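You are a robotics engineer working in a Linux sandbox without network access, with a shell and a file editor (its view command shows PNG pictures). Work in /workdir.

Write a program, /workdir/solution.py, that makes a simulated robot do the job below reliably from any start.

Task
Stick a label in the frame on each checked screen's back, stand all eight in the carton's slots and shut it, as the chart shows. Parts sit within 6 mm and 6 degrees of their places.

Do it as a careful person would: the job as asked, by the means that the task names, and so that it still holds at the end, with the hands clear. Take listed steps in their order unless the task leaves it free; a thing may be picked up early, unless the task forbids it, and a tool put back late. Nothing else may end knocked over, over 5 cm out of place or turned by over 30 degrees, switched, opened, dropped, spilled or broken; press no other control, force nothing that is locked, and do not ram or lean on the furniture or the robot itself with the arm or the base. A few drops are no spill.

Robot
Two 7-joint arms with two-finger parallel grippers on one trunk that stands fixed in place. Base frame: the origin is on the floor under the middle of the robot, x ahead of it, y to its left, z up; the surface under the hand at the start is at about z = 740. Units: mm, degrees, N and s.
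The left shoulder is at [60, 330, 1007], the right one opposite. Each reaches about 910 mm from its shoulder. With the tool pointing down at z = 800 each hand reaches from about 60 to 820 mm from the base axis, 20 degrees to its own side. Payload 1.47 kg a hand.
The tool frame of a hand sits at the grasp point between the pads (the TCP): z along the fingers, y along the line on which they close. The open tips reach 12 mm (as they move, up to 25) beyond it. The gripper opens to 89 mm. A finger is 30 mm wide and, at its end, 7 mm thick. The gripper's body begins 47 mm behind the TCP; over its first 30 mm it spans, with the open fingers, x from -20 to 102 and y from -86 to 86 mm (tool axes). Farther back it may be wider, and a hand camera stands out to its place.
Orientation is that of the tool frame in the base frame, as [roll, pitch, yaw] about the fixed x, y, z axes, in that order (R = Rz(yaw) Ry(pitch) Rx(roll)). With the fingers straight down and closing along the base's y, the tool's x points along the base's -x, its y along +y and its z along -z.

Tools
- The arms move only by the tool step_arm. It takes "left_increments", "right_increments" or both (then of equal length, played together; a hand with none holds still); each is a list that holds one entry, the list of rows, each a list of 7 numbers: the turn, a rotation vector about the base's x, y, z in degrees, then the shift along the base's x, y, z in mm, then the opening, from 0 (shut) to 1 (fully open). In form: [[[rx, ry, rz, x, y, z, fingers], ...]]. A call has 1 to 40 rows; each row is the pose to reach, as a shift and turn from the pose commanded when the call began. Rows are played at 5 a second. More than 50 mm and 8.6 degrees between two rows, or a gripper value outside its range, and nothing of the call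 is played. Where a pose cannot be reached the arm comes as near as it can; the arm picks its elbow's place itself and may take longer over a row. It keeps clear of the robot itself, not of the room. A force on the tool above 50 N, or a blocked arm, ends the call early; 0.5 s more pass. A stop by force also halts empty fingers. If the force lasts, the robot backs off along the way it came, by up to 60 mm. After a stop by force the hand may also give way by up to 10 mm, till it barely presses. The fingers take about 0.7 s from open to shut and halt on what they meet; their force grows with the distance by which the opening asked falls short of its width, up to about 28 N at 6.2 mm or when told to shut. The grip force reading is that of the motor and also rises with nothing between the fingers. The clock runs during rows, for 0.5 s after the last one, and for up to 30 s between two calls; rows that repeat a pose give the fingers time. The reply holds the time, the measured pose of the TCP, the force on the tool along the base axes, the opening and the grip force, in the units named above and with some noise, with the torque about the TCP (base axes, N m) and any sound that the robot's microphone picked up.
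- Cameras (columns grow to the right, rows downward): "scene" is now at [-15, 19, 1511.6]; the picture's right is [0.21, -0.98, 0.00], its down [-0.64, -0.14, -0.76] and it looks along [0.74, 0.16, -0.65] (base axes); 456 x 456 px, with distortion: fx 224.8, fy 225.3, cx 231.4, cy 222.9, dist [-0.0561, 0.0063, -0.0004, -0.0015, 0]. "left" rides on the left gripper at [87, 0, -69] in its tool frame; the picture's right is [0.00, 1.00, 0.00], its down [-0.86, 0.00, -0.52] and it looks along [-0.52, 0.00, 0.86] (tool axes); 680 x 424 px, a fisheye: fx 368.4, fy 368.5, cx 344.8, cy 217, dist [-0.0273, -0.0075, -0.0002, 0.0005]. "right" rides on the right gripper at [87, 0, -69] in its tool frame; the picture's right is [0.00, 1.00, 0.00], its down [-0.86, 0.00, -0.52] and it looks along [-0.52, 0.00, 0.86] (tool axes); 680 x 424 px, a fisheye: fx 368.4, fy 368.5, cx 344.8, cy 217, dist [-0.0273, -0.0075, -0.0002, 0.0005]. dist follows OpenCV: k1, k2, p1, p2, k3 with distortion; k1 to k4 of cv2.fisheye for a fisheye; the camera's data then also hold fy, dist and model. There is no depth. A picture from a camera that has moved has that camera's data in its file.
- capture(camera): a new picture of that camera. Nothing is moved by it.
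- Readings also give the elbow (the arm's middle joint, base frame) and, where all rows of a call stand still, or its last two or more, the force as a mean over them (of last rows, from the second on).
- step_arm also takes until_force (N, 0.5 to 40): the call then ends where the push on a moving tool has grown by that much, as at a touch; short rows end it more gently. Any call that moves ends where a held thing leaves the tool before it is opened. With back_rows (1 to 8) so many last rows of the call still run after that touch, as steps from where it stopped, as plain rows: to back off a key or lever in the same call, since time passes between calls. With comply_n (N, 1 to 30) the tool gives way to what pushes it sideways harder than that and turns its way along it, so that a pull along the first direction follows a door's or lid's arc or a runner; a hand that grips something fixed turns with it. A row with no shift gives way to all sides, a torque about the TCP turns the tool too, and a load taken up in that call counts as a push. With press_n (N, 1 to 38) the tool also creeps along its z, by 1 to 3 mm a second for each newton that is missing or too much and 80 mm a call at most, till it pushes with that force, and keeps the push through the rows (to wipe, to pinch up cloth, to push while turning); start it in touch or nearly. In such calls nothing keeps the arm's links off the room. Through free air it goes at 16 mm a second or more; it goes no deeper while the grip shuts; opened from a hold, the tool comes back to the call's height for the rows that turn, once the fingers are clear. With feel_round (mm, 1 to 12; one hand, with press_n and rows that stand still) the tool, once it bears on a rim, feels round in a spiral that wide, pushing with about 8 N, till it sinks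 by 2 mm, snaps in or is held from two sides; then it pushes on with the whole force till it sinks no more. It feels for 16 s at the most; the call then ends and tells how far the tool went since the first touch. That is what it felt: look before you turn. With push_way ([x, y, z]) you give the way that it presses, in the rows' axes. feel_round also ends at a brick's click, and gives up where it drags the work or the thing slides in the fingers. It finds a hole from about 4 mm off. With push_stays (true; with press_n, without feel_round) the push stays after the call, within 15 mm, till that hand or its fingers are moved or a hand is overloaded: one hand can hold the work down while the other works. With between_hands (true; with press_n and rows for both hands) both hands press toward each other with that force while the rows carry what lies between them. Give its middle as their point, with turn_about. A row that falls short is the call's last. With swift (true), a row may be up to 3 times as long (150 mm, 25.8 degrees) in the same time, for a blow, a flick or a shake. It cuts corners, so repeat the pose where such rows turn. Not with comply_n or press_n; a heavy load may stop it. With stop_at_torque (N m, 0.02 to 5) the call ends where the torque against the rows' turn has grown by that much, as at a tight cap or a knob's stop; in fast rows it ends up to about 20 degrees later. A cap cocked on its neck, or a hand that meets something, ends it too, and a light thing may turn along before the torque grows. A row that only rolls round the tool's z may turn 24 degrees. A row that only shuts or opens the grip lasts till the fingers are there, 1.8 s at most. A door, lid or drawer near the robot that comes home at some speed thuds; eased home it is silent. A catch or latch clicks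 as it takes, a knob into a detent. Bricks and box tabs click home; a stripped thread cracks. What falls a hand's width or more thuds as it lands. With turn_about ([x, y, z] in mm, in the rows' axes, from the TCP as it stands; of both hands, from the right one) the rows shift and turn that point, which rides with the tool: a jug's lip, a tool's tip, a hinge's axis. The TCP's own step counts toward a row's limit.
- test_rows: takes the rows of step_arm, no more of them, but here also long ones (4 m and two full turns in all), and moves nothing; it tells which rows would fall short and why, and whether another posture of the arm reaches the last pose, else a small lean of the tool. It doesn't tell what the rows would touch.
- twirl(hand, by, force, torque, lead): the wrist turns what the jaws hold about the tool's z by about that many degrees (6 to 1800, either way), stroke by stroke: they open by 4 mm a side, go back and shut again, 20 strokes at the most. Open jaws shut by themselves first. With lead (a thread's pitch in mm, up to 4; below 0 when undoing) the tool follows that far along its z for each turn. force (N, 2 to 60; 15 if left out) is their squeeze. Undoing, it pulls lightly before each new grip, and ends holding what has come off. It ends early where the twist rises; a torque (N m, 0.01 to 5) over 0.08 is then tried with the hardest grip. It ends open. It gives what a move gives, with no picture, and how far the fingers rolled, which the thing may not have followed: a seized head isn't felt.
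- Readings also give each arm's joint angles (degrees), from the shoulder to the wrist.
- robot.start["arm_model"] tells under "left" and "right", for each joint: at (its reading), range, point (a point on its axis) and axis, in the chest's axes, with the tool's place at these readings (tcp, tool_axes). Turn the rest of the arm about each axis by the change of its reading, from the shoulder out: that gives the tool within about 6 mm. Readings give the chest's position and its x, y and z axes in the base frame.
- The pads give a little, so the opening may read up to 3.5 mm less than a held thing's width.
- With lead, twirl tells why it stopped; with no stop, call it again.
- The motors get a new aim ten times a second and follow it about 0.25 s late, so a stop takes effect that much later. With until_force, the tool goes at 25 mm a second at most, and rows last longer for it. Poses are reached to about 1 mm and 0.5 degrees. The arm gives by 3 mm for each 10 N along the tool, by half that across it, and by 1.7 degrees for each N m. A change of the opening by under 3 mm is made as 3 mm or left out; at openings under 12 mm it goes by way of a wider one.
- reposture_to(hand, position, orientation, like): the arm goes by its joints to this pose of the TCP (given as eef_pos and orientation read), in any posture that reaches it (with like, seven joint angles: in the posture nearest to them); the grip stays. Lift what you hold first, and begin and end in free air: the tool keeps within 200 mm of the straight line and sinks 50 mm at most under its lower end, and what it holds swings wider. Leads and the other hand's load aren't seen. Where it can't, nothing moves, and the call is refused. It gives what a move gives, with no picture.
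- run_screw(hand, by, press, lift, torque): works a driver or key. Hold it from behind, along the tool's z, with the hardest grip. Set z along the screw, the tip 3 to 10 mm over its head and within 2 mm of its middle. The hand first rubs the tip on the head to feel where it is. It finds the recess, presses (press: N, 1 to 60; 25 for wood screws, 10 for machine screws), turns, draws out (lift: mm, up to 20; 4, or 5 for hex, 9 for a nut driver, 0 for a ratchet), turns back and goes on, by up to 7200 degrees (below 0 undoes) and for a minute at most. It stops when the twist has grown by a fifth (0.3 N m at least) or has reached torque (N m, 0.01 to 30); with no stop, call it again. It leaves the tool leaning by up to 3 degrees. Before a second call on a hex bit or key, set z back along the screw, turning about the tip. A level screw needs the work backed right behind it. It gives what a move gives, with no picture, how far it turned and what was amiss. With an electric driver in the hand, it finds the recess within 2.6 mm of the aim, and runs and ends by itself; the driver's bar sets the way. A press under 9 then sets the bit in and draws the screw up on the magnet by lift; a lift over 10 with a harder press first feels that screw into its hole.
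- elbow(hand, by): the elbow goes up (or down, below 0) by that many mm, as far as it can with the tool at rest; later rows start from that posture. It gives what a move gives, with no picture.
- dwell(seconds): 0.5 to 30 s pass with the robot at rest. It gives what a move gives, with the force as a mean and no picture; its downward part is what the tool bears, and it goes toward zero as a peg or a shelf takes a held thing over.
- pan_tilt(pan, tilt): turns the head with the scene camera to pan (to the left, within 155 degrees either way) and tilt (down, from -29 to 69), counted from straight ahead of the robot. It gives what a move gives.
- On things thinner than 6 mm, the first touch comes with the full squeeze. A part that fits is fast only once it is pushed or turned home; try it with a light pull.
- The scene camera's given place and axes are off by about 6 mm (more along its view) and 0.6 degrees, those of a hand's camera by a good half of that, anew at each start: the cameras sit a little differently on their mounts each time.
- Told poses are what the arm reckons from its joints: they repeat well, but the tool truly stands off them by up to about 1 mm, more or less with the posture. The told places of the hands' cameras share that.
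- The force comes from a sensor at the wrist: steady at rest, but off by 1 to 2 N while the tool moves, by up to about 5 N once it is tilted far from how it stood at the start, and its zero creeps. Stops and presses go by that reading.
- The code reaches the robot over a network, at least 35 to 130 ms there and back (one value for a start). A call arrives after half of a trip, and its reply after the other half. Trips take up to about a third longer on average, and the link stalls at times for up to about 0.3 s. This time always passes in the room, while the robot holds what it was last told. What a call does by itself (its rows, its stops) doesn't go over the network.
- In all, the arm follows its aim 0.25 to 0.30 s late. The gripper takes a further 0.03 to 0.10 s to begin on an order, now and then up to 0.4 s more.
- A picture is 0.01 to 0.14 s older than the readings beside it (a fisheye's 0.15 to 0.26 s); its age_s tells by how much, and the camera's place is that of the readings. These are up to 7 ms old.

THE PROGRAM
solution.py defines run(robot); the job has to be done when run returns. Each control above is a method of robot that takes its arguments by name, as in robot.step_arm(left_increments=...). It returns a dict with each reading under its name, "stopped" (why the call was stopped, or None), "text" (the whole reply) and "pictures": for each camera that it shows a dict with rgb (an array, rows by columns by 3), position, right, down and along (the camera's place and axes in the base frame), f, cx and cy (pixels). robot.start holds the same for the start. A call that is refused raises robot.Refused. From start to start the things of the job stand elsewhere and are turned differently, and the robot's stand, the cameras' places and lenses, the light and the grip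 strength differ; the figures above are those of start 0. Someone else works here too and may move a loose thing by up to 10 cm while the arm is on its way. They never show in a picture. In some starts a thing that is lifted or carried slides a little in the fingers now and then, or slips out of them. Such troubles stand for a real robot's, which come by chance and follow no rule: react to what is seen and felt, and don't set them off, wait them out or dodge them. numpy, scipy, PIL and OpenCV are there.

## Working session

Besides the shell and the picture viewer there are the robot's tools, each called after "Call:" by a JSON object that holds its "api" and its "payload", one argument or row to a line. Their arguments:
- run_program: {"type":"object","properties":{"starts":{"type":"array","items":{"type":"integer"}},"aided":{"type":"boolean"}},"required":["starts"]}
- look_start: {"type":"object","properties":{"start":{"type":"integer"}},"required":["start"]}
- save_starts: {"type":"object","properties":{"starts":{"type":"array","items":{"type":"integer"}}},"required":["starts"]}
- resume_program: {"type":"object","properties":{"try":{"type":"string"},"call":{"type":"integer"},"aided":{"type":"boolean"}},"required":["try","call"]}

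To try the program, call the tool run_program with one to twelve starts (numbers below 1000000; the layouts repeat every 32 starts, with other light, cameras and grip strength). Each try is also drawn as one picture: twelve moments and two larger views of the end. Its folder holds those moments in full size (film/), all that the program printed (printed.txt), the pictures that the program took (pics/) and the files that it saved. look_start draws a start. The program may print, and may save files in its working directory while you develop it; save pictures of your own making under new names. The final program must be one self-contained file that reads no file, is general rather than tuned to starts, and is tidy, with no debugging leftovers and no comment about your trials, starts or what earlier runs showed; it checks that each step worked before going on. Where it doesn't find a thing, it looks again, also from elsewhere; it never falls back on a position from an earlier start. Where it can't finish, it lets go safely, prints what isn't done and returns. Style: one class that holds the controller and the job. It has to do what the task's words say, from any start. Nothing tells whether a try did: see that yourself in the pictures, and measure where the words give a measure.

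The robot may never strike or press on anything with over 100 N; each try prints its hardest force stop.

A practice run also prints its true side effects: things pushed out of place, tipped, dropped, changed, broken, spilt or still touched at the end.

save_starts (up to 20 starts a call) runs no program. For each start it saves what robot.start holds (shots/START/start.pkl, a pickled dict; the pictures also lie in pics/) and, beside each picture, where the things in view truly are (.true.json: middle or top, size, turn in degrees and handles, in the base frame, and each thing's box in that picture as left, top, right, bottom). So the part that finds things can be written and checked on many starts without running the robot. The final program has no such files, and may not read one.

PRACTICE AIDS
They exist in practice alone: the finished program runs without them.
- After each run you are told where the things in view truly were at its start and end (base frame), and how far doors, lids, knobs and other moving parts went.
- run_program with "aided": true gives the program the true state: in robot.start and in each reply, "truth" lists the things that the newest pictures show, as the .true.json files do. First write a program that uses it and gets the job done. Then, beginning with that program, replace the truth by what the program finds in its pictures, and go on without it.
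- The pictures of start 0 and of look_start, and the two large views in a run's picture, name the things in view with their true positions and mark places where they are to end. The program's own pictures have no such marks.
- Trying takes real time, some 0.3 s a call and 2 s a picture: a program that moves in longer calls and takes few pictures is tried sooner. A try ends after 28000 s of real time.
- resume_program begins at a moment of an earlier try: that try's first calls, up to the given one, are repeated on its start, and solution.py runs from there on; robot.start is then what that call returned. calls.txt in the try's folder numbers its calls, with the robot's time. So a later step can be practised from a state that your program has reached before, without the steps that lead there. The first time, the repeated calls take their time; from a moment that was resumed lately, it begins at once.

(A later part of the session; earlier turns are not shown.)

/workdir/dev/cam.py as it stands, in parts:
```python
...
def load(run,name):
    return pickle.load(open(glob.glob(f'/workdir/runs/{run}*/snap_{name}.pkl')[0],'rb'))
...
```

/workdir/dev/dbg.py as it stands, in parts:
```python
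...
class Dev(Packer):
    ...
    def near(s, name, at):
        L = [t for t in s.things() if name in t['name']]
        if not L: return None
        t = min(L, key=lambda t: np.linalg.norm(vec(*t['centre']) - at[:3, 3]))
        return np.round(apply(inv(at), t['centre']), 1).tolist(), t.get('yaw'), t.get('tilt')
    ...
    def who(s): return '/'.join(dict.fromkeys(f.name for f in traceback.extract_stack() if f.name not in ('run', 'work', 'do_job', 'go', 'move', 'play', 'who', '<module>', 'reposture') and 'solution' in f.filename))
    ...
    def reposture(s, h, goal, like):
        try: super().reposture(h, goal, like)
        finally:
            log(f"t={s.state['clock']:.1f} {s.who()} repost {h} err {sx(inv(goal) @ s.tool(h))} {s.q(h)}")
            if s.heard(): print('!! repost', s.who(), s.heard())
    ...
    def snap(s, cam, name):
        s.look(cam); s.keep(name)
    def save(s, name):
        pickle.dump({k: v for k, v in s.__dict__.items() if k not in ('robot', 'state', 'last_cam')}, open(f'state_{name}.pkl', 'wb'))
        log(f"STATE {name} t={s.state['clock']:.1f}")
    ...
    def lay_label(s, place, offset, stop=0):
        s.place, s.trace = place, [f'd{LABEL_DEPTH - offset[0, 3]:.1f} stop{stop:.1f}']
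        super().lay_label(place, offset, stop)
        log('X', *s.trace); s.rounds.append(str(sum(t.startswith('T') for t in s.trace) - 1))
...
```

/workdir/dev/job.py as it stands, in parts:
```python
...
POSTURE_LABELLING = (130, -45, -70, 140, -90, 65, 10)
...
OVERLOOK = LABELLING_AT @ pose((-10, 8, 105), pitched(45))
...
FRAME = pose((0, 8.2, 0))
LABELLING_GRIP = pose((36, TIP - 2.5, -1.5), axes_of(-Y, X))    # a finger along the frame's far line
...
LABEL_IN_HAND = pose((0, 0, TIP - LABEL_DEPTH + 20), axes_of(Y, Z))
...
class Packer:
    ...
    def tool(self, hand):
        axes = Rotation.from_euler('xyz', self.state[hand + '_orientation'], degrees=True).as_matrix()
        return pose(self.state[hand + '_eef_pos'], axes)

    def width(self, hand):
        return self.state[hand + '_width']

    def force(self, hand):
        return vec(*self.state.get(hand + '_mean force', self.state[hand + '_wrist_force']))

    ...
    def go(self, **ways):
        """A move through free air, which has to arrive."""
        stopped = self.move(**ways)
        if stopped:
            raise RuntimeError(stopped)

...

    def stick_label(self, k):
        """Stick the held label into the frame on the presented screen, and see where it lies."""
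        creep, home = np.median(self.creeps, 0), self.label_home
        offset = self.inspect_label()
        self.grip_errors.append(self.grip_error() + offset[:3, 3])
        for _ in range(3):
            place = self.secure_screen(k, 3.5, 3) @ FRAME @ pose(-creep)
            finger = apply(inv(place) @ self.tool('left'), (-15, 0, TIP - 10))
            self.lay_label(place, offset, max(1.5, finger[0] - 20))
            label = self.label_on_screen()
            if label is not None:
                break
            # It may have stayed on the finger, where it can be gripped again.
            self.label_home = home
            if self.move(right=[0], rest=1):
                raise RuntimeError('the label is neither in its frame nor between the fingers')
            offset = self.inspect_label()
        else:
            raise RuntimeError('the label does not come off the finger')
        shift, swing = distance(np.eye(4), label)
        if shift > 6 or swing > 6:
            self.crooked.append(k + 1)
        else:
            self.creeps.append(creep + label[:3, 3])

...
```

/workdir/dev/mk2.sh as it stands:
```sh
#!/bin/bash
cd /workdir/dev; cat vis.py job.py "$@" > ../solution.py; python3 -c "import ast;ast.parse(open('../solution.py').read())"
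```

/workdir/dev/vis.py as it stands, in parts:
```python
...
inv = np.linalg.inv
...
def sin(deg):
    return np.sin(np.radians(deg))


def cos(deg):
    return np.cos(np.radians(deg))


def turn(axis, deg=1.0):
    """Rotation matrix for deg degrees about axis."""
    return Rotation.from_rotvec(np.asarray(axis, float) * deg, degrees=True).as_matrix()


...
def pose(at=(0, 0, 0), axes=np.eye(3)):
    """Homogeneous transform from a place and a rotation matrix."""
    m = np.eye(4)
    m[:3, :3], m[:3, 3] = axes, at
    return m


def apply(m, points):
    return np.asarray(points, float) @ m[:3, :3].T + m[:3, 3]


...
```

View /workdir/runs/101_start36/film.png

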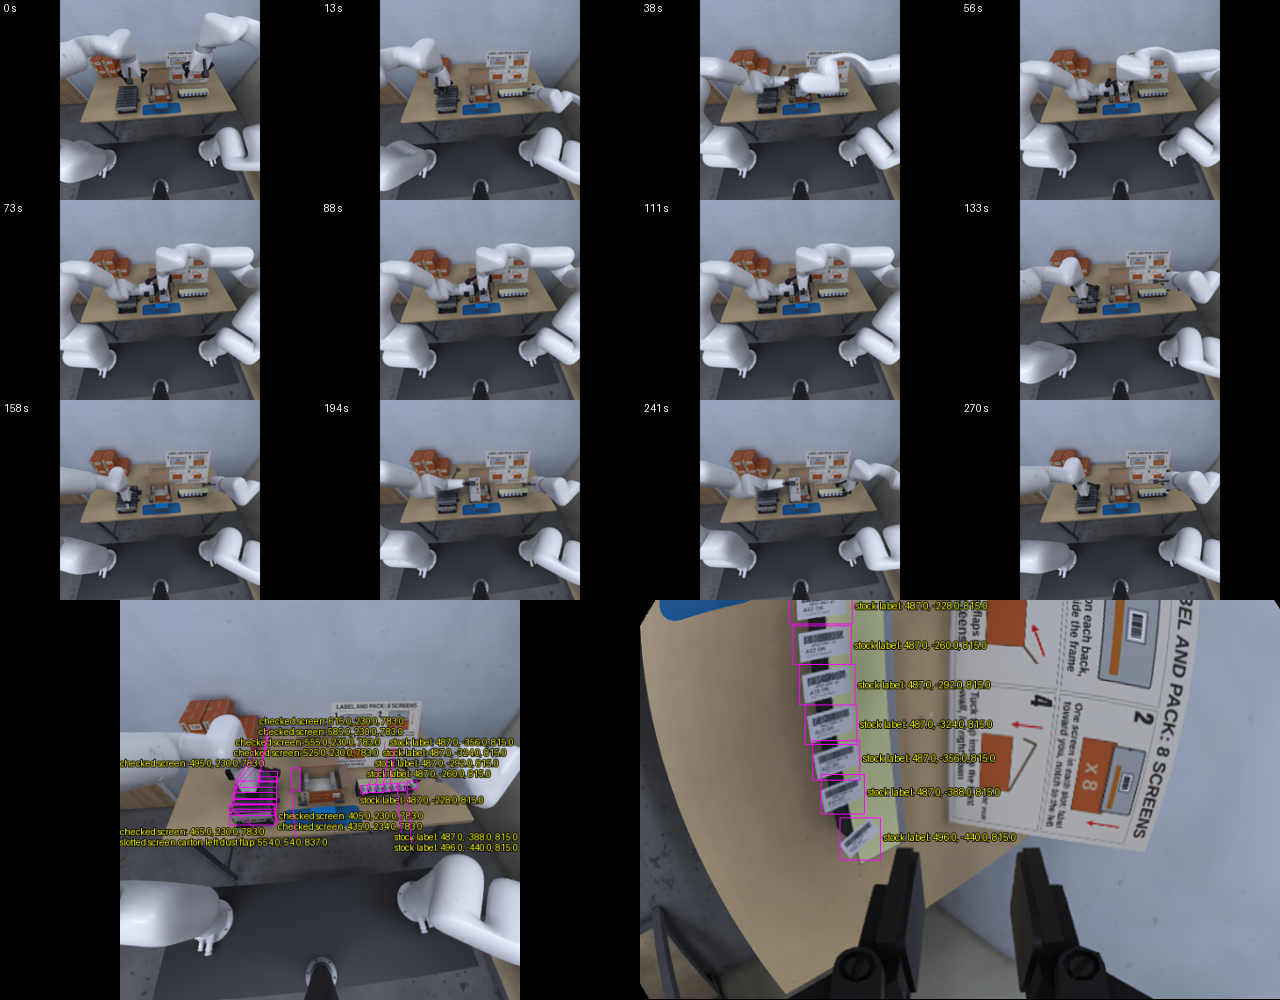

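```bash
cd /workdir/runs/101_start36; cut -c1-150 log.txt | sed 's/ q \[.*//; s/stick_label/sl/' | sed -n '30,37p'; cut -c1-150 log.txt | sed 's/ q \[.*//; s/stick_label/sl/' | awk '/STATE cycle1/{f=1} f{print; n++} n>28{exit}'; grep -nE " (5[24]\.|46\.|16[0-9]\.|15[0-9]\.)" calls.txt | head -20; python3 - <<'E'
import pickle,glob,numpy as np
from PIL import Image
ims=[]
for n in ('f010*','f013*','f016*','f018*'):
    f=sorted(glob.glob(n+'.pkl'))[0]; d=pickle.load(open(f,'rb')); d=d.get('cam',d); ims.append(d['rgb'])
Image.fromarray(np.vstack([np.hstack(ims[:2]),np.hstack(ims[2:])])).save('/workdir/pics/a.png')
E
```

```text
  match 10 [-2.5 -0.5 0 0 0 0.5] score 0.94
t=40.5 sl/inspect_label left [465.4, -47.5, 928.3] err [-0.4 -0.2 0.1 -0.1 -0.2 0.1] F [ 0.2  0.5 -0.5] w 2.9
t=42.5 sl/secure_screen/inspect_screen right [419.4, -58.6, 1035.1] err [1.4 -0.4 -0.5 -0.1 0.1 -0.1] F [-0.35 -0.08  0.09] w 0.5
  fit 11 SCREEN [432 -64.1 931.4 0.3 0.5 -0.1] share 0.80
  slide 2.0 0.0 [1 1.7 0]
t=44.2 sl/lay_label right [403.2, -57.0, 980.1] err [0.8 -0.6 0 0.2 0.2 0] F [-0.5  0.   0.1] w 0.5
t=46.2 sl/lay_label right [409.3, -57.8, 968.8] err [0 -0.2 -0.2 0 0 -0.1] F [-0.35 -0.15  0.09] w 0.5
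t=47.5 sl/lay_label/push right [410.9, -57.6, 969.2] err [0.2 0.5 -0.1 0 0 -0.2] F [-0.48  0.01  0.24] w 0.5
STATE cycle1 t=142.9
t=144.2 pick_label repost right err [-0.5 0 0.2 -0.1 0.2 0] [49, -75, -73, 158, -97, 44, -48]
t=145.6 pick_label right [452.6, -419.9, 875.5] err [0.8 -0.2 -0.2 -0.1 0.2 0] F [-0.25  0.06 -0.38] w 24.0
  fit 14 LABEL [489.4 -418.7 815.5 0 0 -0.1] share 0.98
t=147.6 pick_label right [455.4, -418.1, 833.9] err [0.8 0.2 0.1 -0.1 0.2 -0.1] F [-0.4  0.2 -0.1] w 24.0
t=150.2 pick_label right [467.8, -419.0, 855.4] err [-0.1 -0.3 -0.8 0 -0.5 -0.1] F [-0.2  0.4 -0.2] w 24.0
t=151.6 pick_label right [468.2, -419.2, 855.4] err [-0.3 -0.1 -0.5 0.2 -0.5 -0.1] F [-0.27  0.05 -0.02] w 0.5
t=153.6 pick_label right [468.0, -419.2, 945.6] err [-0.3 -0.1 -0.2 0.3 -0.5 0.1] F [-0.6  0.1  0. ] w 0.5
t=154.8 pick_screen repost left err [-0.6 0.1 -0.1 -0.1 0 -0.1] [12, -10, 1, 122, 0, 68, -76]
t=156.6 pick_screen left [371.4, 219.6, 883.0] err [-0.1 0 0 0 0 -0.1] F [ 0.14 -0.19 -0.22] w 16.1
  fit 15 SCREEN_TOP [434.2 229.8 783 69.2 -69.2 -69.5] share 0.70
t=158.2 pick_screen left [435.7, 193.1, 856.3] err [0.7 0 -0.5 0 0.1 0.2] F [0.3 0.1 0.3] w 16.1
t=161.0 pick_screen left [436.1, 194.0, 802.2] err [-0.2 -0.4 1.1 0 0.2 0.2] F [ 0.4 -0.1  0. ] w 16.1
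t=162.4 pick_screen left [436.0, 194.0, 802.0] err [-0.2 -0.3 1.3 0 0.2 0.2] F [ 0.26 -0.16  0.09] w 2.9
t=164.3 pick_screen left [436.1, 194.1, 902.7] err [-0.3 -0.4 0.6 0 0.2 0.1] F [ 0.1 -0.2 -0.4] w 2.9
t=167.2 present repost right err [-0.8 0.2 0.2 0.3 -0.2 -0.1] [112, -42, -48, 140, -78, 72, 6]
t=171.9 present left [465.9, -48.6, 927.6] err [0.1 -0.9 -0.4 -0.1 -0.1 -0.1] F [-0.1  0.7 -0.4] w 2.9
t=174.1 sl/inspect_label left [491.5, -23.1, 984.1] err [-0.1 -1.1 0 0.2 0.1 -0.2] F [ 0.09  0.64 -0.05] w 2.9
  match 16 [2.9 1.6 0 0 0 4] score 0.55
t=175.6 sl/inspect_label left [497.9, -17.7, 977.1] err [-0.5 -0.6 -0.4 0.2 0.1 -0.2] F [ 0.06  0.51 -0.4 ] w 2.9
  match 17 [-8.5 -6.2 0 0 0 36.5] score 0.69
t=183.1 sl/inspect_label left [483.9, -28.1, 977.3] err [-0.3 -0.6 0 0.2 0.1 -0.2] F [ 0.18  0.37 -0.12] w 2.9
  match 18 [-8.5 -6.5 0 0 0 37.5] score 0.71
t=190.8 lift_hands right [390.5, -100.3, 1034.8] err [0.4 -0.1 0.3 -0.1 0.4 0.1] F [-0.2  0.2  0.6] w 0.5
t=192.0 lift_hands left [453.6, 11.9, 999.4] err [-0.6 -0.2 -0.2 0.1 0 -0.1] F [-0.2  0.6  0. ] w 2.9
t=193.9 let_go/return_label repost right err [-0.3 -0.7 0.3 0.1 0 0.1] [50, -74, -73, 158, -98, 45, -46]
t=195.5 let_go/return_label/lay_label right [472.7, -418.2, 867.6] err [0.7 0.4 0.1 0.1 0 0.1] F [-0.4  0.1  0.4] w 0.5
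t=197.4 let_go/return_label/lay_label right [478.3, -419.6, 855.8] err [-0.6 0.1 -0.1 -0.3 -0.1 0.1] F [-0.43  0.07  0.39] w 0.5
t=198.6 let_go/return_label/lay_label right [478.3, -419.8, 855.8] err [-0.8 0.1 -0.1 -0.3 0.3 -0.3] F [-0.3   0.09  0.33] w 24.0
29:29 46.2 s step_arm
35:35 54.2 s step_arm
99:99 150.2 s step_arm
100:100 151.6 s step_arm
101:101 153.6 s step_arm
102:102 154.8 s reposture_to
103:103 156.6 s step_arm
104:104 156.7 s capture
105:105 158.2 s step_arm
106:106 161.0 s step_arm
107:107 162.4 s step_arm
108:108 164.3 s step_arm
109:109 167.2 s reposture_to
```

View /workdir/pics/a.png

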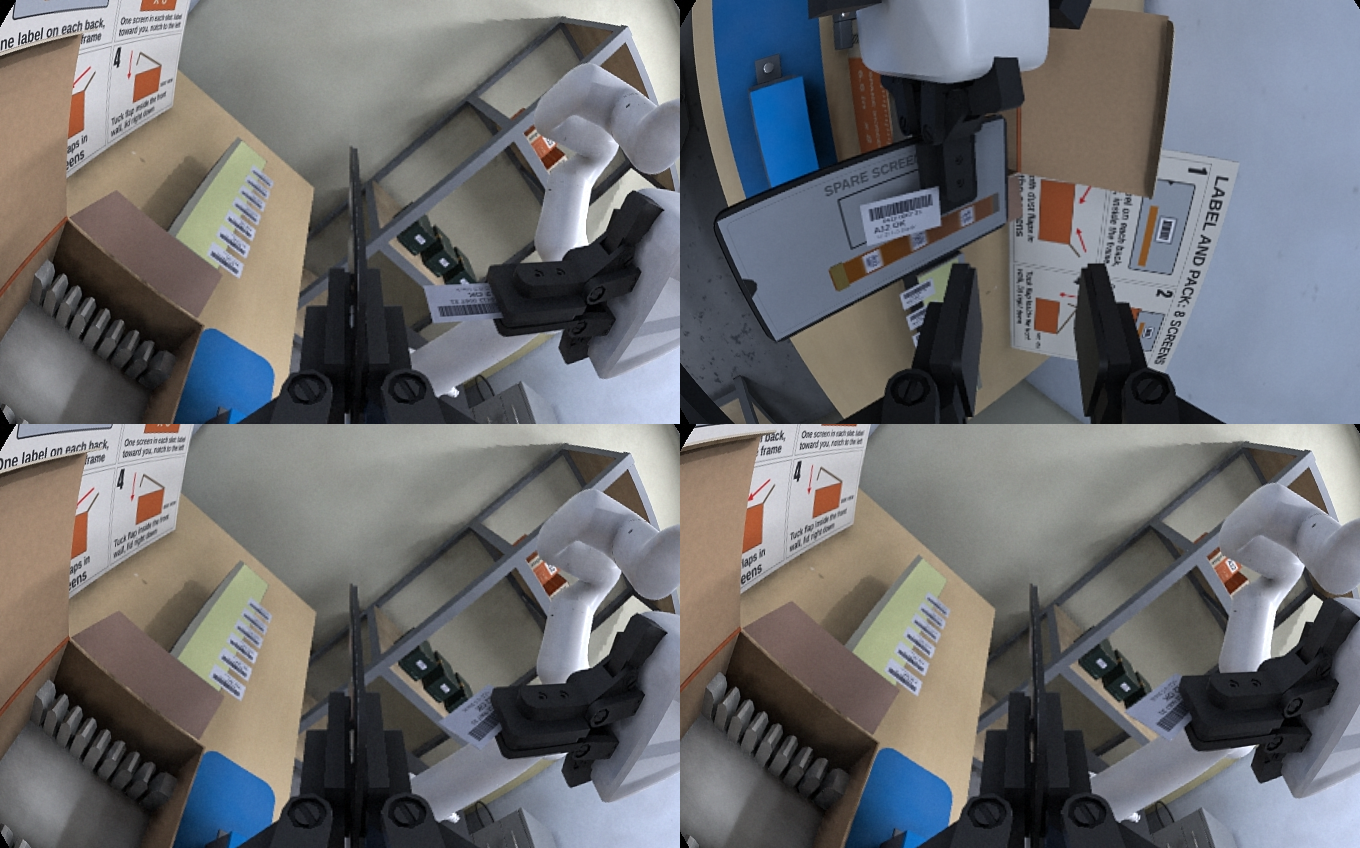

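```bash
cd /workdir/runs/101_start36; grep -E "push right" log.txt | head -7 | cut -c1-130; cd /workdir/dev; cat > x19.py <<'E'
R0 = '/workdir/runs/101_start36/'
class Exp(Dev):
    def st(s, tag):
        s.snap('right', tag); c, yaw, t = s.near('label', s.place)
        print(f"{tag}: w{s.width('right')} F{np.round(s.force('right'), 1)} label {c} t{t} y{yaw + 90} far {c[0] + 20 * cos(t):.1f} {c[2] - 20 * sin(t):.1f}")
    def work(self):
        self.opening = {'left': 0, 'right': 0}
        self.held = inv(LABELLING_GRIP)
        place = self.place = self.tool('left') @ self.held @ FRAME
        self.st('touch'); print('screen', self.near('screen', place))
        self.go(right=[24], rest=1); self.st('open')
        self.go(right=[24], rest=3); self.st('later')
def run(robot):
    Exp(robot).work()
E
./mk2.sh dbg.py x19.py
```

```text
t=47.5 stick_label/lay_label/push right [410.9, -57.6, 969.2] err [0.2 0.5 -0.1 0 0 -0.2] F [-0.48  0.01  0.24] w 0.5 q [113, -37,
t=48.9 stick_label/lay_label/push right [411.6, -57.9, 968.8] err [-0.1 0 0 0 0 -0.1] F [-0.51  0.04  0.2 ] w 0.5 q [113, -37, -55
t=50.3 stick_label/lay_label/push right [412.7, -57.8, 969.2] err [0 0.4 -0.2 0 0 -0.2] F [-0.54  0.03  0.21] w 0.5 q [113, -37, -
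t=51.6 stick_label/lay_label/push right [413.4, -57.9, 969.0] err [-0.1 0 -0.3 0 0 -0.1] F [-1.05  0.15  0.3 ] w 0.5 q [113, -37, 
t=53.0 stick_label/lay_label/push right [414.0, -57.7, 969.1] err [0.1 -0.2 -0.6 0.1 0 -0.2] F [-2.27 -0.04  0.56] w 0.5 q [113, -
t=59.5 stick_label/lay_label/push right [426.6, -57.4, 961.2] err [0.5 0.2 -0.4 0.1 0.1 -0.3] F [0.1  0.17 0.08] w 24.0 q [134, -4
t=60.9 stick_label/lay_label/push right [426.9, -57.3, 960.4] err [0.6 0.7 -0.6 0.1 0.1 -0.3] F [0.21 0.21 0.72] w 24.0 q [134, -4
```

Call:
{"api": "resume_program", "payload": {
  "try": "101_start36",
  "call": 34,
  "aided": true
}}

```text
start 36: the program ran to its end; ended at 56 s after 5 calls; force stops 0; side effects: lcd is still touched; lcd label is still touched; picture: runs/102_start36/film.png
truly, at the start (base frame, mm): checked screen middle [405.0, 230.0, 783.0], turned 0.0 degrees; stock label middle [487.0, -228.0, 815.0], turned -90.0 degrees; checked screen middle [435.0, 230.0, 783.0], turned 0.0 degrees; stock label middle [487.0, -260.0, 815.0], turned -90.0 degrees; checked screen middle [465.0, 230.0, 783.0], turned 0.0 degrees; stock label middle [487.0, -292.0, 815.0], turned -90.0 degrees; checked screen middle [495.0, 230.0, 783.0], turned 0.0 degrees; stock label middle [487.0, -324.0, 815.0], turned -90.0 degrees; checked screen middle [525.0, 230.0, 783.0], turned 0.0 degrees; stock label middle [487.0, -356.0, 815.0], turned -90.0 degrees; checked screen middle [555.0, 230.0, 783.0], turned 0.0 degrees; stock label middle [487.0, -388.0, 815.0], turned -90.0 degrees; checked screen middle [585.0, 230.0, 783.0], turned 0.0 degrees; stock label middle [487.0, -420.0, 815.0], turned -90.0 degrees; checked screen middle [615.0, 230.0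, 783.0], turned 0.0 degrees; stock label middle [487.0, -452.0, 815.0], turned -90.0 degrees
truly, at the end (base frame, mm): checked screen middle [430.0, -67.0, 928.0], turned -90.0 degrees; stock label middle [487.0, -228.0, 815.0], turned -90.0 degrees; checked screen middle [435.0, 230.0, 783.0], turned 0.0 degrees; stock label middle [487.0, -260.0, 815.0], turned -90.0 degrees; checked screen middle [465.0, 230.0, 783.0], turned 0.0 degrees; stock label middle [487.0, -292.0, 815.0], turned -90.0 degrees; checked screen middle [495.0, 230.0, 783.0], turned 0.0 degrees; stock label middle [487.0, -324.0, 815.0], turned -90.0 degrees; checked screen middle [525.0, 230.0, 783.0], turned 0.0 degrees; stock label middle [487.0, -356.0, 815.0], turned -90.0 degrees; checked screen middle [555.0, 230.0, 783.0], turned 0.0 degrees; stock label middle [487.0, -388.0, 815.0], turned -90.0 degrees; checked screen middle [585.0, 230.0, 783.0], turned 0.0 degrees; stock label middle [487.0, -420.0, 815.0], turned -90.0 degrees; checked screen middle [615.0, 230.0, 783.0], turned 0.0 degrees; stock label middle [433.0, -60.0, 941.0], turned -92.0 degrees
touch: w0.5 F[-2.3 -0.   0.6] label [7.7, 1.0, 14.6] t46 y0.0 far 21.6 0.2
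screen ([-0.2, -8.0, -2.4], -90.0, 180)
open: w24.0 F[-0.8  0.1  0.2] label [2.7, -1.0, 10.6] t31 y-3.0 far 19.8 0.3
later: w24.0 F[-0.4  0.2  0. ] label [2.7, -1.0, 10.6] t31 y-2.0 far 19.8 0.3
```

```bash
cd /workdir/dev; cat > x20.py <<'E'
class Exp(Dev):
    def st(s, tag):
        keep = s.state
        s.state = s.robot.capture(camera='right'); r = s.near('label', s.place); c, yaw, t = r
        tip = apply(inv(s.place) @ s.tool('right'), (0, 0, 23.2))
        s.state = keep
        print(f"{s.state['clock']:.0f} {tag}: tip {tip[0]:.1f} {tip[2]:.1f} w{s.width('right')} F{np.round(s.force('right'), 1)} label {c} t{t} y{yaw + 90}")
    def play(s, plan, options):
        r = super().play(plan, options)
        if 'lay_label' in s.who() and s.label_home is None: s.st(s.who().split('/')[-1][:4])
        if s.state['clock'] > 80: raise SystemError
        return r
def run(robot):
    try: Exp(robot).work()
    except SystemError: pass
E
./mk2.sh dbg.py x20.py
```

```text
(no output)
```

Call:
{"api": "run_program", "payload": {
  "starts": [36],
  "aided": true
}}

```text
start 36: the program crashed; ended at 51 s after 35 calls; force stops 0; side effects: lcd is still touched; lcd label is still touched; picture: runs/103_start36/film.png
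truly, at the start (base frame, mm): checked screen middle [405.0, 230.0, 783.0], turned 0.0 degrees; stock label middle [487.0, -228.0, 815.0], turned -90.0 degrees; checked screen middle [435.0, 230.0, 783.0], turned 0.0 degrees; stock label middle [487.0, -260.0, 815.0], turned -90.0 degrees; checked screen middle [465.0, 230.0, 783.0], turned 0.0 degrees; stock label middle [487.0, -292.0, 815.0], turned -90.0 degrees; checked screen middle [495.0, 230.0, 783.0], turned 0.0 degrees; stock label middle [487.0, -324.0, 815.0], turned -90.0 degrees; checked screen middle [525.0, 230.0, 783.0], turned 0.0 degrees; stock label middle [487.0, -356.0, 815.0], turned -90.0 degrees; checked screen middle [555.0, 230.0, 783.0], turned 0.0 degrees; stock label middle [487.0, -388.0, 815.0], turned -90.0 degrees; checked screen middle [585.0, 230.0, 783.0], turned 0.0 degrees; stock label middle [487.0, -420.0, 815.0], turned -90.0 degrees; checked screen middle [615.0, 230.0, 783.0], turned 0.0 degrees; stock label middle [487.0, -452.0, 815.0], turned -90.0 degrees
truly, at the end (base frame, mm): checked screen middle [430.0, -67.0, 928.0], turned -90.0 degrees; stock label middle [487.0, -228.0, 815.0], turned -90.0 degrees; checked screen middle [435.0, 230.0, 783.0], turned 0.0 degrees; stock label middle [487.0, -260.0, 815.0], turned -90.0 degrees; checked screen middle [465.0, 230.0, 783.0], turned 0.0 degrees; stock label middle [487.0, -292.0, 815.0], turned -90.0 degrees; checked screen middle [495.0, 230.0, 783.0], turned 0.0 degrees; stock label middle [487.0, -324.0, 815.0], turned -90.0 degrees; checked screen middle [525.0, 230.0, 783.0], turned 0.0 degrees; stock label middle [487.0, -356.0, 815.0], turned -90.0 degrees; stock label middle [487.0, -388.0, 815.0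], turned -90.0 degrees; stock label middle [487.0, -420.0, 815.0], turned -90.0 degrees; stock label middle [433.0, -59.0, 940.0], turned -90.0 degrees; slotted screen carton left dust flap middle [554.0, 54.0, 837.0], turned to 142.0 degrees (shut 0.0, open 150.0); slotted screen carton right dust flap middle [554.0, -153.0, 837.0], turned to 142.0 degrees (shut 0.0, open 150.0); slotted screen carton middle [555.0, -50.0, 781.0], turned -90.0 degrees
truly, parts that move: slotted screen carton left dust flap turns from 0 (shut) to 150 (open) degrees: 142 at the start, 142 to 142 on the way, 142 at the end; slotted screen carton right dust flap turns from 0 (shut) to 150 (open) degrees: 142 at the start, 142 to 142 on the way, 142 at the end
Traceback (most recent call last):
  File "solution.py", line 1092, in run
    try: Exp(robot).work()
         ~~~~~~~~~~~~~~~^^
  File "solution.py", line 955, in work
    self.do_job()
    ~~~~~~~~~~~^^
  File "solution.py", line 916, in do_job
    self.stick_label(k)
    ~~~~~~~~~~~~~~~~^^^
  File "solution.py", line 1038, in stick_label
    super().stick_label(k)
    ~~~~~~~~~~~~~~~~~~~^^^
  File "solution.py", line 773, in stick_label
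    self.lay_label(place, offset, max(1.5, finger[0] - 20))
    ~~~~~~~~~~~~~~^^^^^^^^^^^^^^^^^^^^^^^^^^^^^^^^^^^^^^^^^
  File "solution.py", line 1047, in lay_label
    super().lay_label(place, offset, stop)
    ~~~~~~~~~~~~~~~~~^^^^^^^^^^^^^^^^^^^^^
  File "solution.py", line 740, in lay_label
    self.go(right=[24], rest=1)
    ~~~~~~~^^^^^^^^^^^^^^^^^^^^
  File "solution.py", line 436, in go
    stopped = self.move(**ways)
  File "solution.py", line 415, in move
    stopped = self.play({hand: rows[:40] for hand, rows in plan.items()}, options)
  File "solution.py", line 1088, in play
    if 'lay_label' in s.who() and s.label_home is None: s.st(s.who().split('/')[-1][:4])
                                                        ~~~~^^^^^^^^^^^^^^^^^^^^^^^^^^^^
  File "solution.py", line 1083, in st
    tip = apply(inv(s.place) @ s.tool('right'), (0, 0, 23.2))
                               ~~~~~~^^^^^^^^^
  File "solution.py", line 336, in tool
    axes = Rotation.from_euler('xyz', self.state[hand + '_orientation'], degrees=True).as_matrix()
                                      ~~~~~~~~~~^^^^^^^^^^^^^^^^^^^^^^^
KeyError: 'right_orientation'
```

```bash
cd /workdir/dev; cat > x20.py <<'E'
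class Exp(Dev):
    def st(s, tag):
        keep = s.state
        s.state = s.robot.capture(camera='right'); c, yaw, t = s.near('label', s.place)
        s.state = keep
        tip = apply(inv(s.place) @ s.tool('right'), (0, 0, 23.2))
        print(f"{s.state['clock']:.0f} {tag}: tip {tip[0]:.1f} {tip[2]:.1f} w{s.width('right')} F{np.round(s.force('right'), 1)} label {c} t{t} y{yaw + 90}")
    def go(s, **k):
        if s.label_home is None: super().go(**k)
    def push(s, *a, **k):
        return super().push(*a, **k) if s.label_home is None else 1
    def play(s, plan, options):
        r = super().play(plan, options)
        s.st(s.who().split('/')[-2][:4] if s.who().count('/') else '')
        s.n += 1
        if s.n > 18: raise SystemError
        return r
    def work(self):
        self.opening = {'left': 0, 'right': 0}; self.n = 0
        self.held = inv(LABELLING_GRIP); self.label_home = 1
        place = pose((430, -58.2, 930.2))
        self.lay_label(place, pose((-2.5, -0.5, 0), turn(Z, 0.5)), 1.5)
def run(robot):
    try: Exp(robot).work()
    except SystemError: pass
E
./mk2.sh dbg.py x20.py
```

```text
(no output)
```

Call:
{"api": "resume_program", "payload": {
  "try": "101_start36",
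  "call": 34,
  "aided": true
}}

```text
start 36: the program ran to its end; ended at 81 s after 38 calls; force stops 0; side effects: lcd is still touched; picture: runs/104_start36/film.png
truly, at the start (base frame, mm): checked screen middle [405.0, 230.0, 783.0], turned 0.0 degrees; stock label middle [487.0, -228.0, 815.0], turned -90.0 degrees; checked screen middle [435.0, 230.0, 783.0], turned 0.0 degrees; stock label middle [487.0, -260.0, 815.0], turned -90.0 degrees; checked screen middle [465.0, 230.0, 783.0], turned 0.0 degrees; stock label middle [487.0, -292.0, 815.0], turned -90.0 degrees; checked screen middle [495.0, 230.0, 783.0], turned 0.0 degrees; stock label middle [487.0, -324.0, 815.0], turned -90.0 degrees; checked screen middle [525.0, 230.0, 783.0], turned 0.0 degrees; stock label middle [487.0, -356.0, 815.0], turned -90.0 degrees; checked screen middle [555.0, 230.0, 783.0], turned 0.0 degrees; stock label middle [487.0, -388.0, 815.0], turned -90.0 degrees; checked screen middle [585.0, 230.0, 783.0], turned 0.0 degrees; stock label middle [487.0, -420.0, 815.0], turned -90.0 degrees; checked screen middle [615.0, 230.0, 783.0], turned 0.0 degrees; stock label middle [487.0, -452.0, 815.0], turned -90.0 degrees
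truly, at the end (base frame, mm): checked screen middle [430.0, -67.0, 928.0], turned -90.0 degrees; stock label middle [487.0, -228.0, 815.0], turned -90.0 degrees; checked screen middle [435.0, 230.0, 783.0], turned 0.0 degrees; stock label middle [487.0, -260.0, 815.0], turned -90.0 degrees; checked screen middle [465.0, 230.0, 783.0], turned 0.0 degrees; stock label middle [487.0, -292.0, 815.0], turned -90.0 degrees; checked screen middle [495.0, 230.0, 783.0], turned 0.0 degrees; stock label middle [487.0, -324.0, 815.0], turned -90.0 degrees; checked screen middle [525.0, 230.0, 783.0], turned 0.0 degrees; stock label middle [487.0, -356.0, 815.0], turned -90.0 degrees; stock label middle [487.0, -388.0, 815.0], turned -90.0 degrees; stock label middle [487.0, -420.0, 815.0], turned -90.0 degrees; stock label middle [431.0, -63.0, 930.0], turned -90.0 degrees; slotted screen carton right dust flap middle [554.0, -153.0, 837.0], turned to 142.0 degrees (shut 0.0, open 150.0); slotted screen carton middle [555.0, -50.0, 781.0], turned -90.0 degrees; slotted screen carton lid middle [650.0, -50.0, 887.0], turned to 112.0 degrees (shut 0.0, open 175.0)
truly, parts that move: slotted screen carton right dust flap turns from 0 (shut) to 150 (open) degrees: 142 at the start, 142 to 142 on the way, 142 at the end; slotted screen carton lid turns from 0 (shut) to 175 (open) degrees: 112 at the start, 112 to 112 on the way, 112 at the end; slotted screen carton tuck flap turns from 4 (shut) to 90 (open) degrees: 18 at the start, 18 to 18 on the way, 18 at the end
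54 : tip 1.6 22.3 w24.0 F[-0.9  0.1  0.2] label [3.0, -1.8, 10.8] t31 y-3.0
56 : tip -0.3 11.3 w24.0 F[-0.2  0.   0.2] label [2.0, -2.8, 10.8] t30 y-4.0
58 : tip -2.5 8.6 w24.0 F[-1.  -0.5  0.6] label [3.0, -4.8, 8.8] t26 y0.0
60 lay_: tip -2.7 7.7 w24.0 F[-1.1 -0.1  0.6] label [3.0, -4.8, 7.8] t25 y0.0
61 lay_: tip -3.2 6.2 w24.0 F[-1.1 -0.1  0.7] label [3.0, -4.8, 6.8] t22 y0.0
63 lay_: tip -3.4 5.7 w24.0 F[-1.1 -0.2  1.6] label [3.0, -4.8, 6.8] t22 y0.0
64 lay_: tip -3.6 5.5 w24.5 F[-0.9 -0.2  2.3] label [3.0, -4.8, 6.8] t21 y0.0
65 lay_: tip -3.6 5.4 w24.5 F[-0.7 -0.2  2.6] label [3.0, -4.8, 6.8] t21 y0.0
67 lay_: tip -3.6 4.9 w24.5 F[-1.  -0.4  3.7] label [3.0, -4.8, 5.8] t21 y0.0
68 : tip -3.7 3.5 w32.4 F[-0.3 -0.1  0.8] label [1.0, -4.8, -0.2] t0 y0.0
69 lay_: tip -3.8 6.6 w32.4 F[-0.1  0.2  0. ] label [1.0, -4.8, -0.2] t0 y0.0
71 : tip -2.7 8.6 w24.5 F[0.3 0.2 0. ] label [1.0, -4.8, -0.2] t0 y0.0
72 lay_: tip -2.7 7.6 w24.5 F[ 0.2  0.2 -0. ] label [1.0, -4.8, -0.2] t0 y0.0
74 lay_: tip -2.8 6.3 w24.5 F[ 0.2  0.1 -0. ] label [1.0, -4.8, -0.2] t0 y0.0
75 lay_: tip -3.6 5.4 w24.5 F[0.1 0.2 0. ] label [1.0, -4.8, -0.2] t0 y0.0
76 lay_: tip -3.8 4.4 w24.5 F[0.  0.2 0. ] label [1.0, -4.8, -0.2] t0 y0.0
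78 lay_: tip -3.6 3.3 w24.5 F[0.1 0.1 0. ] label [1.0, -4.8, -0.2] t0 y0.0
79 lay_: tip -4.5 2.3 w24.5 F[ 0.   0.2 -0. ] label [1.0, -4.8, -0.2] t0 y0.0
81 : tip -4.5 2.3 w32.4 F[0.  0.2 0. ] label [1.0, -4.8, -0.2] t0 y0.0
```

```bash
cd /workdir/dev; sed -n 95,100p ../runs/101_start36/calls.txt; cat > x21.py <<'E'
class Exp(Dev):
    def st(s, tag):
        keep = s.state
        usual = s.tool('right') @ LABEL_IN_HAND
        for cam in ('right', 'scene', 'left'):
            s.state = s.robot.capture(camera=cam); r = s.near('label', usual)
            if r and np.linalg.norm(r[0]) < 25: break
        s.state = keep
        print(f"{s.state['clock']:.0f} {tag}: w{s.width('right')} {cam} {r}")
    def work(self):
        self.opening = {'left': 16, 'right': 24}
        self.st('scooped')
        self.go(right=[0], rest=1); self.st('shut')
        self.go(right=[pose((0, 0, 90)) @ self.aim['right']], mm=15); self.st('lifted')
        self.reposture('right', OVERLOOK, POSTURE_LABELLING); self.st('carried')
def run(robot):
    Exp(robot).work()
E
./mk2.sh dbg.py x21.py
```

```text
95 144.2 s reposture_to
96 145.6 s step_arm
97 145.6 s capture
98 147.6 s step_arm
99 150.2 s step_arm
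100 151.6 s step_arm
```

Call:
{"api": "resume_program", "payload": {
  "try": "101_start36",
  "call": 99,
  "aided": true
}}

```text
start 36: the program ran to its end; ended at 155 s after 7 calls; force stops 0; side effects: lcd label is still touched; lcd label is still touched; lcd label does not stay where it was left; picture: runs/105_start36/film.png
truly, at the start (base frame, mm): checked screen middle [405.0, 230.0, 783.0], turned 0.0 degrees; stock label middle [487.0, -228.0, 815.0], turned -90.0 degrees; checked screen middle [435.0, 230.0, 783.0], turned 0.0 degrees; stock label middle [487.0, -260.0, 815.0], turned -90.0 degrees; checked screen middle [465.0, 230.0, 783.0], turned 0.0 degrees; stock label middle [487.0, -292.0, 815.0], turned -90.0 degrees; checked screen middle [495.0, 230.0, 783.0], turned 0.0 degrees; stock label middle [487.0, -324.0, 815.0], turned -90.0 degrees; checked screen middle [525.0, 230.0, 783.0], turned 0.0 degrees; stock label middle [487.0, -356.0, 815.0], turned -90.0 degrees; checked screen middle [555.0, 230.0, 783.0], turned 0.0 degrees; stock label middle [487.0, -388.0, 815.0], turned -90.0 degrees; checked screen middle [585.0, 230.0, 783.0], turned 0.0 degrees; stock label middle [487.0, -420.0, 815.0], turned -90.0 degrees; checked screen middle [615.0, 230.0, 783.0], turned 0.0 degrees; stock label middle [487.0, -452.0, 815.0], turned -90.0 degrees
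truly, at the end (base frame, mm): checked screen middle [406.0, 230.0, 783.0], turned -2.0 degrees; stock label middle [487.0, -228.0, 815.0], turned -90.0 degrees; checked screen middle [435.0, 230.0, 783.0], turned 0.0 degrees; stock label middle [487.0, -260.0, 815.0], turned -90.0 degrees; checked screen middle [465.0, 230.0, 783.0], turned 0.0 degrees; stock label middle [487.0, -292.0, 815.0], turned -90.0 degrees; checked screen middle [495.0, 230.0, 783.0], turned 0.0 degrees; stock label middle [487.0, -324.0, 815.0], turned -90.0 degrees; checked screen middle [525.0, 230.0, 783.0], turned 0.0 degrees; stock label middle [487.0, -356.0, 815.0], turned -90.0 degrees; checked screen middle [555.0, 230.0, 783.0], turned 0.0 degrees; stock label middle [487.0, -388.0, 815.0], turned -90.0 degrees; checked screen middle [585.0, 230.0, 783.0], turned 0.0 degrees; stock label middle [446.0, -58.0, 1009.0], turned -78.0 degrees; checked screen middle [615.0, 230.0, 783.0], turned 0.0 degrees; slotted screen carton left dust flap middle [554.0, 54.0, 837.0], turned to 142.0 degrees (shut 0.0, open 150.0)
truly, parts that move: slotted screen carton right dust flap turns from 0 (shut) to 150 (open) degrees: 142 at the start, 142 to 142 on the way, 142 at the end; slotted screen carton lid turns from 0 (shut) to 175 (open) degrees: 112 at the start, 112 to 112 on the way, 112 at the end; slotted screen carton tuck flap turns from 4 (shut) to 90 (open) degrees: 18 at the start, 18 to 18 on the way, 18 at the end; slotted screen carton left dust flap turns from 0 (shut) to 150 (open) degrees: 142 at the start, 142 to 142 on the way, 142 at the end
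150 scooped: w24.0 right ([-1.6, 0.1, -7.2], -88.0, 32)
151 shut: w0.5 right ([-1.8, -0.6, -0.4], -89.0, 45)
153 lifted: w0.5 right ([-2.2, 1.0, 0.0], -86.0, 45)
155 carried: w0.5 right ([1.0, 1.8, 0.1], -78.0, 45)
```

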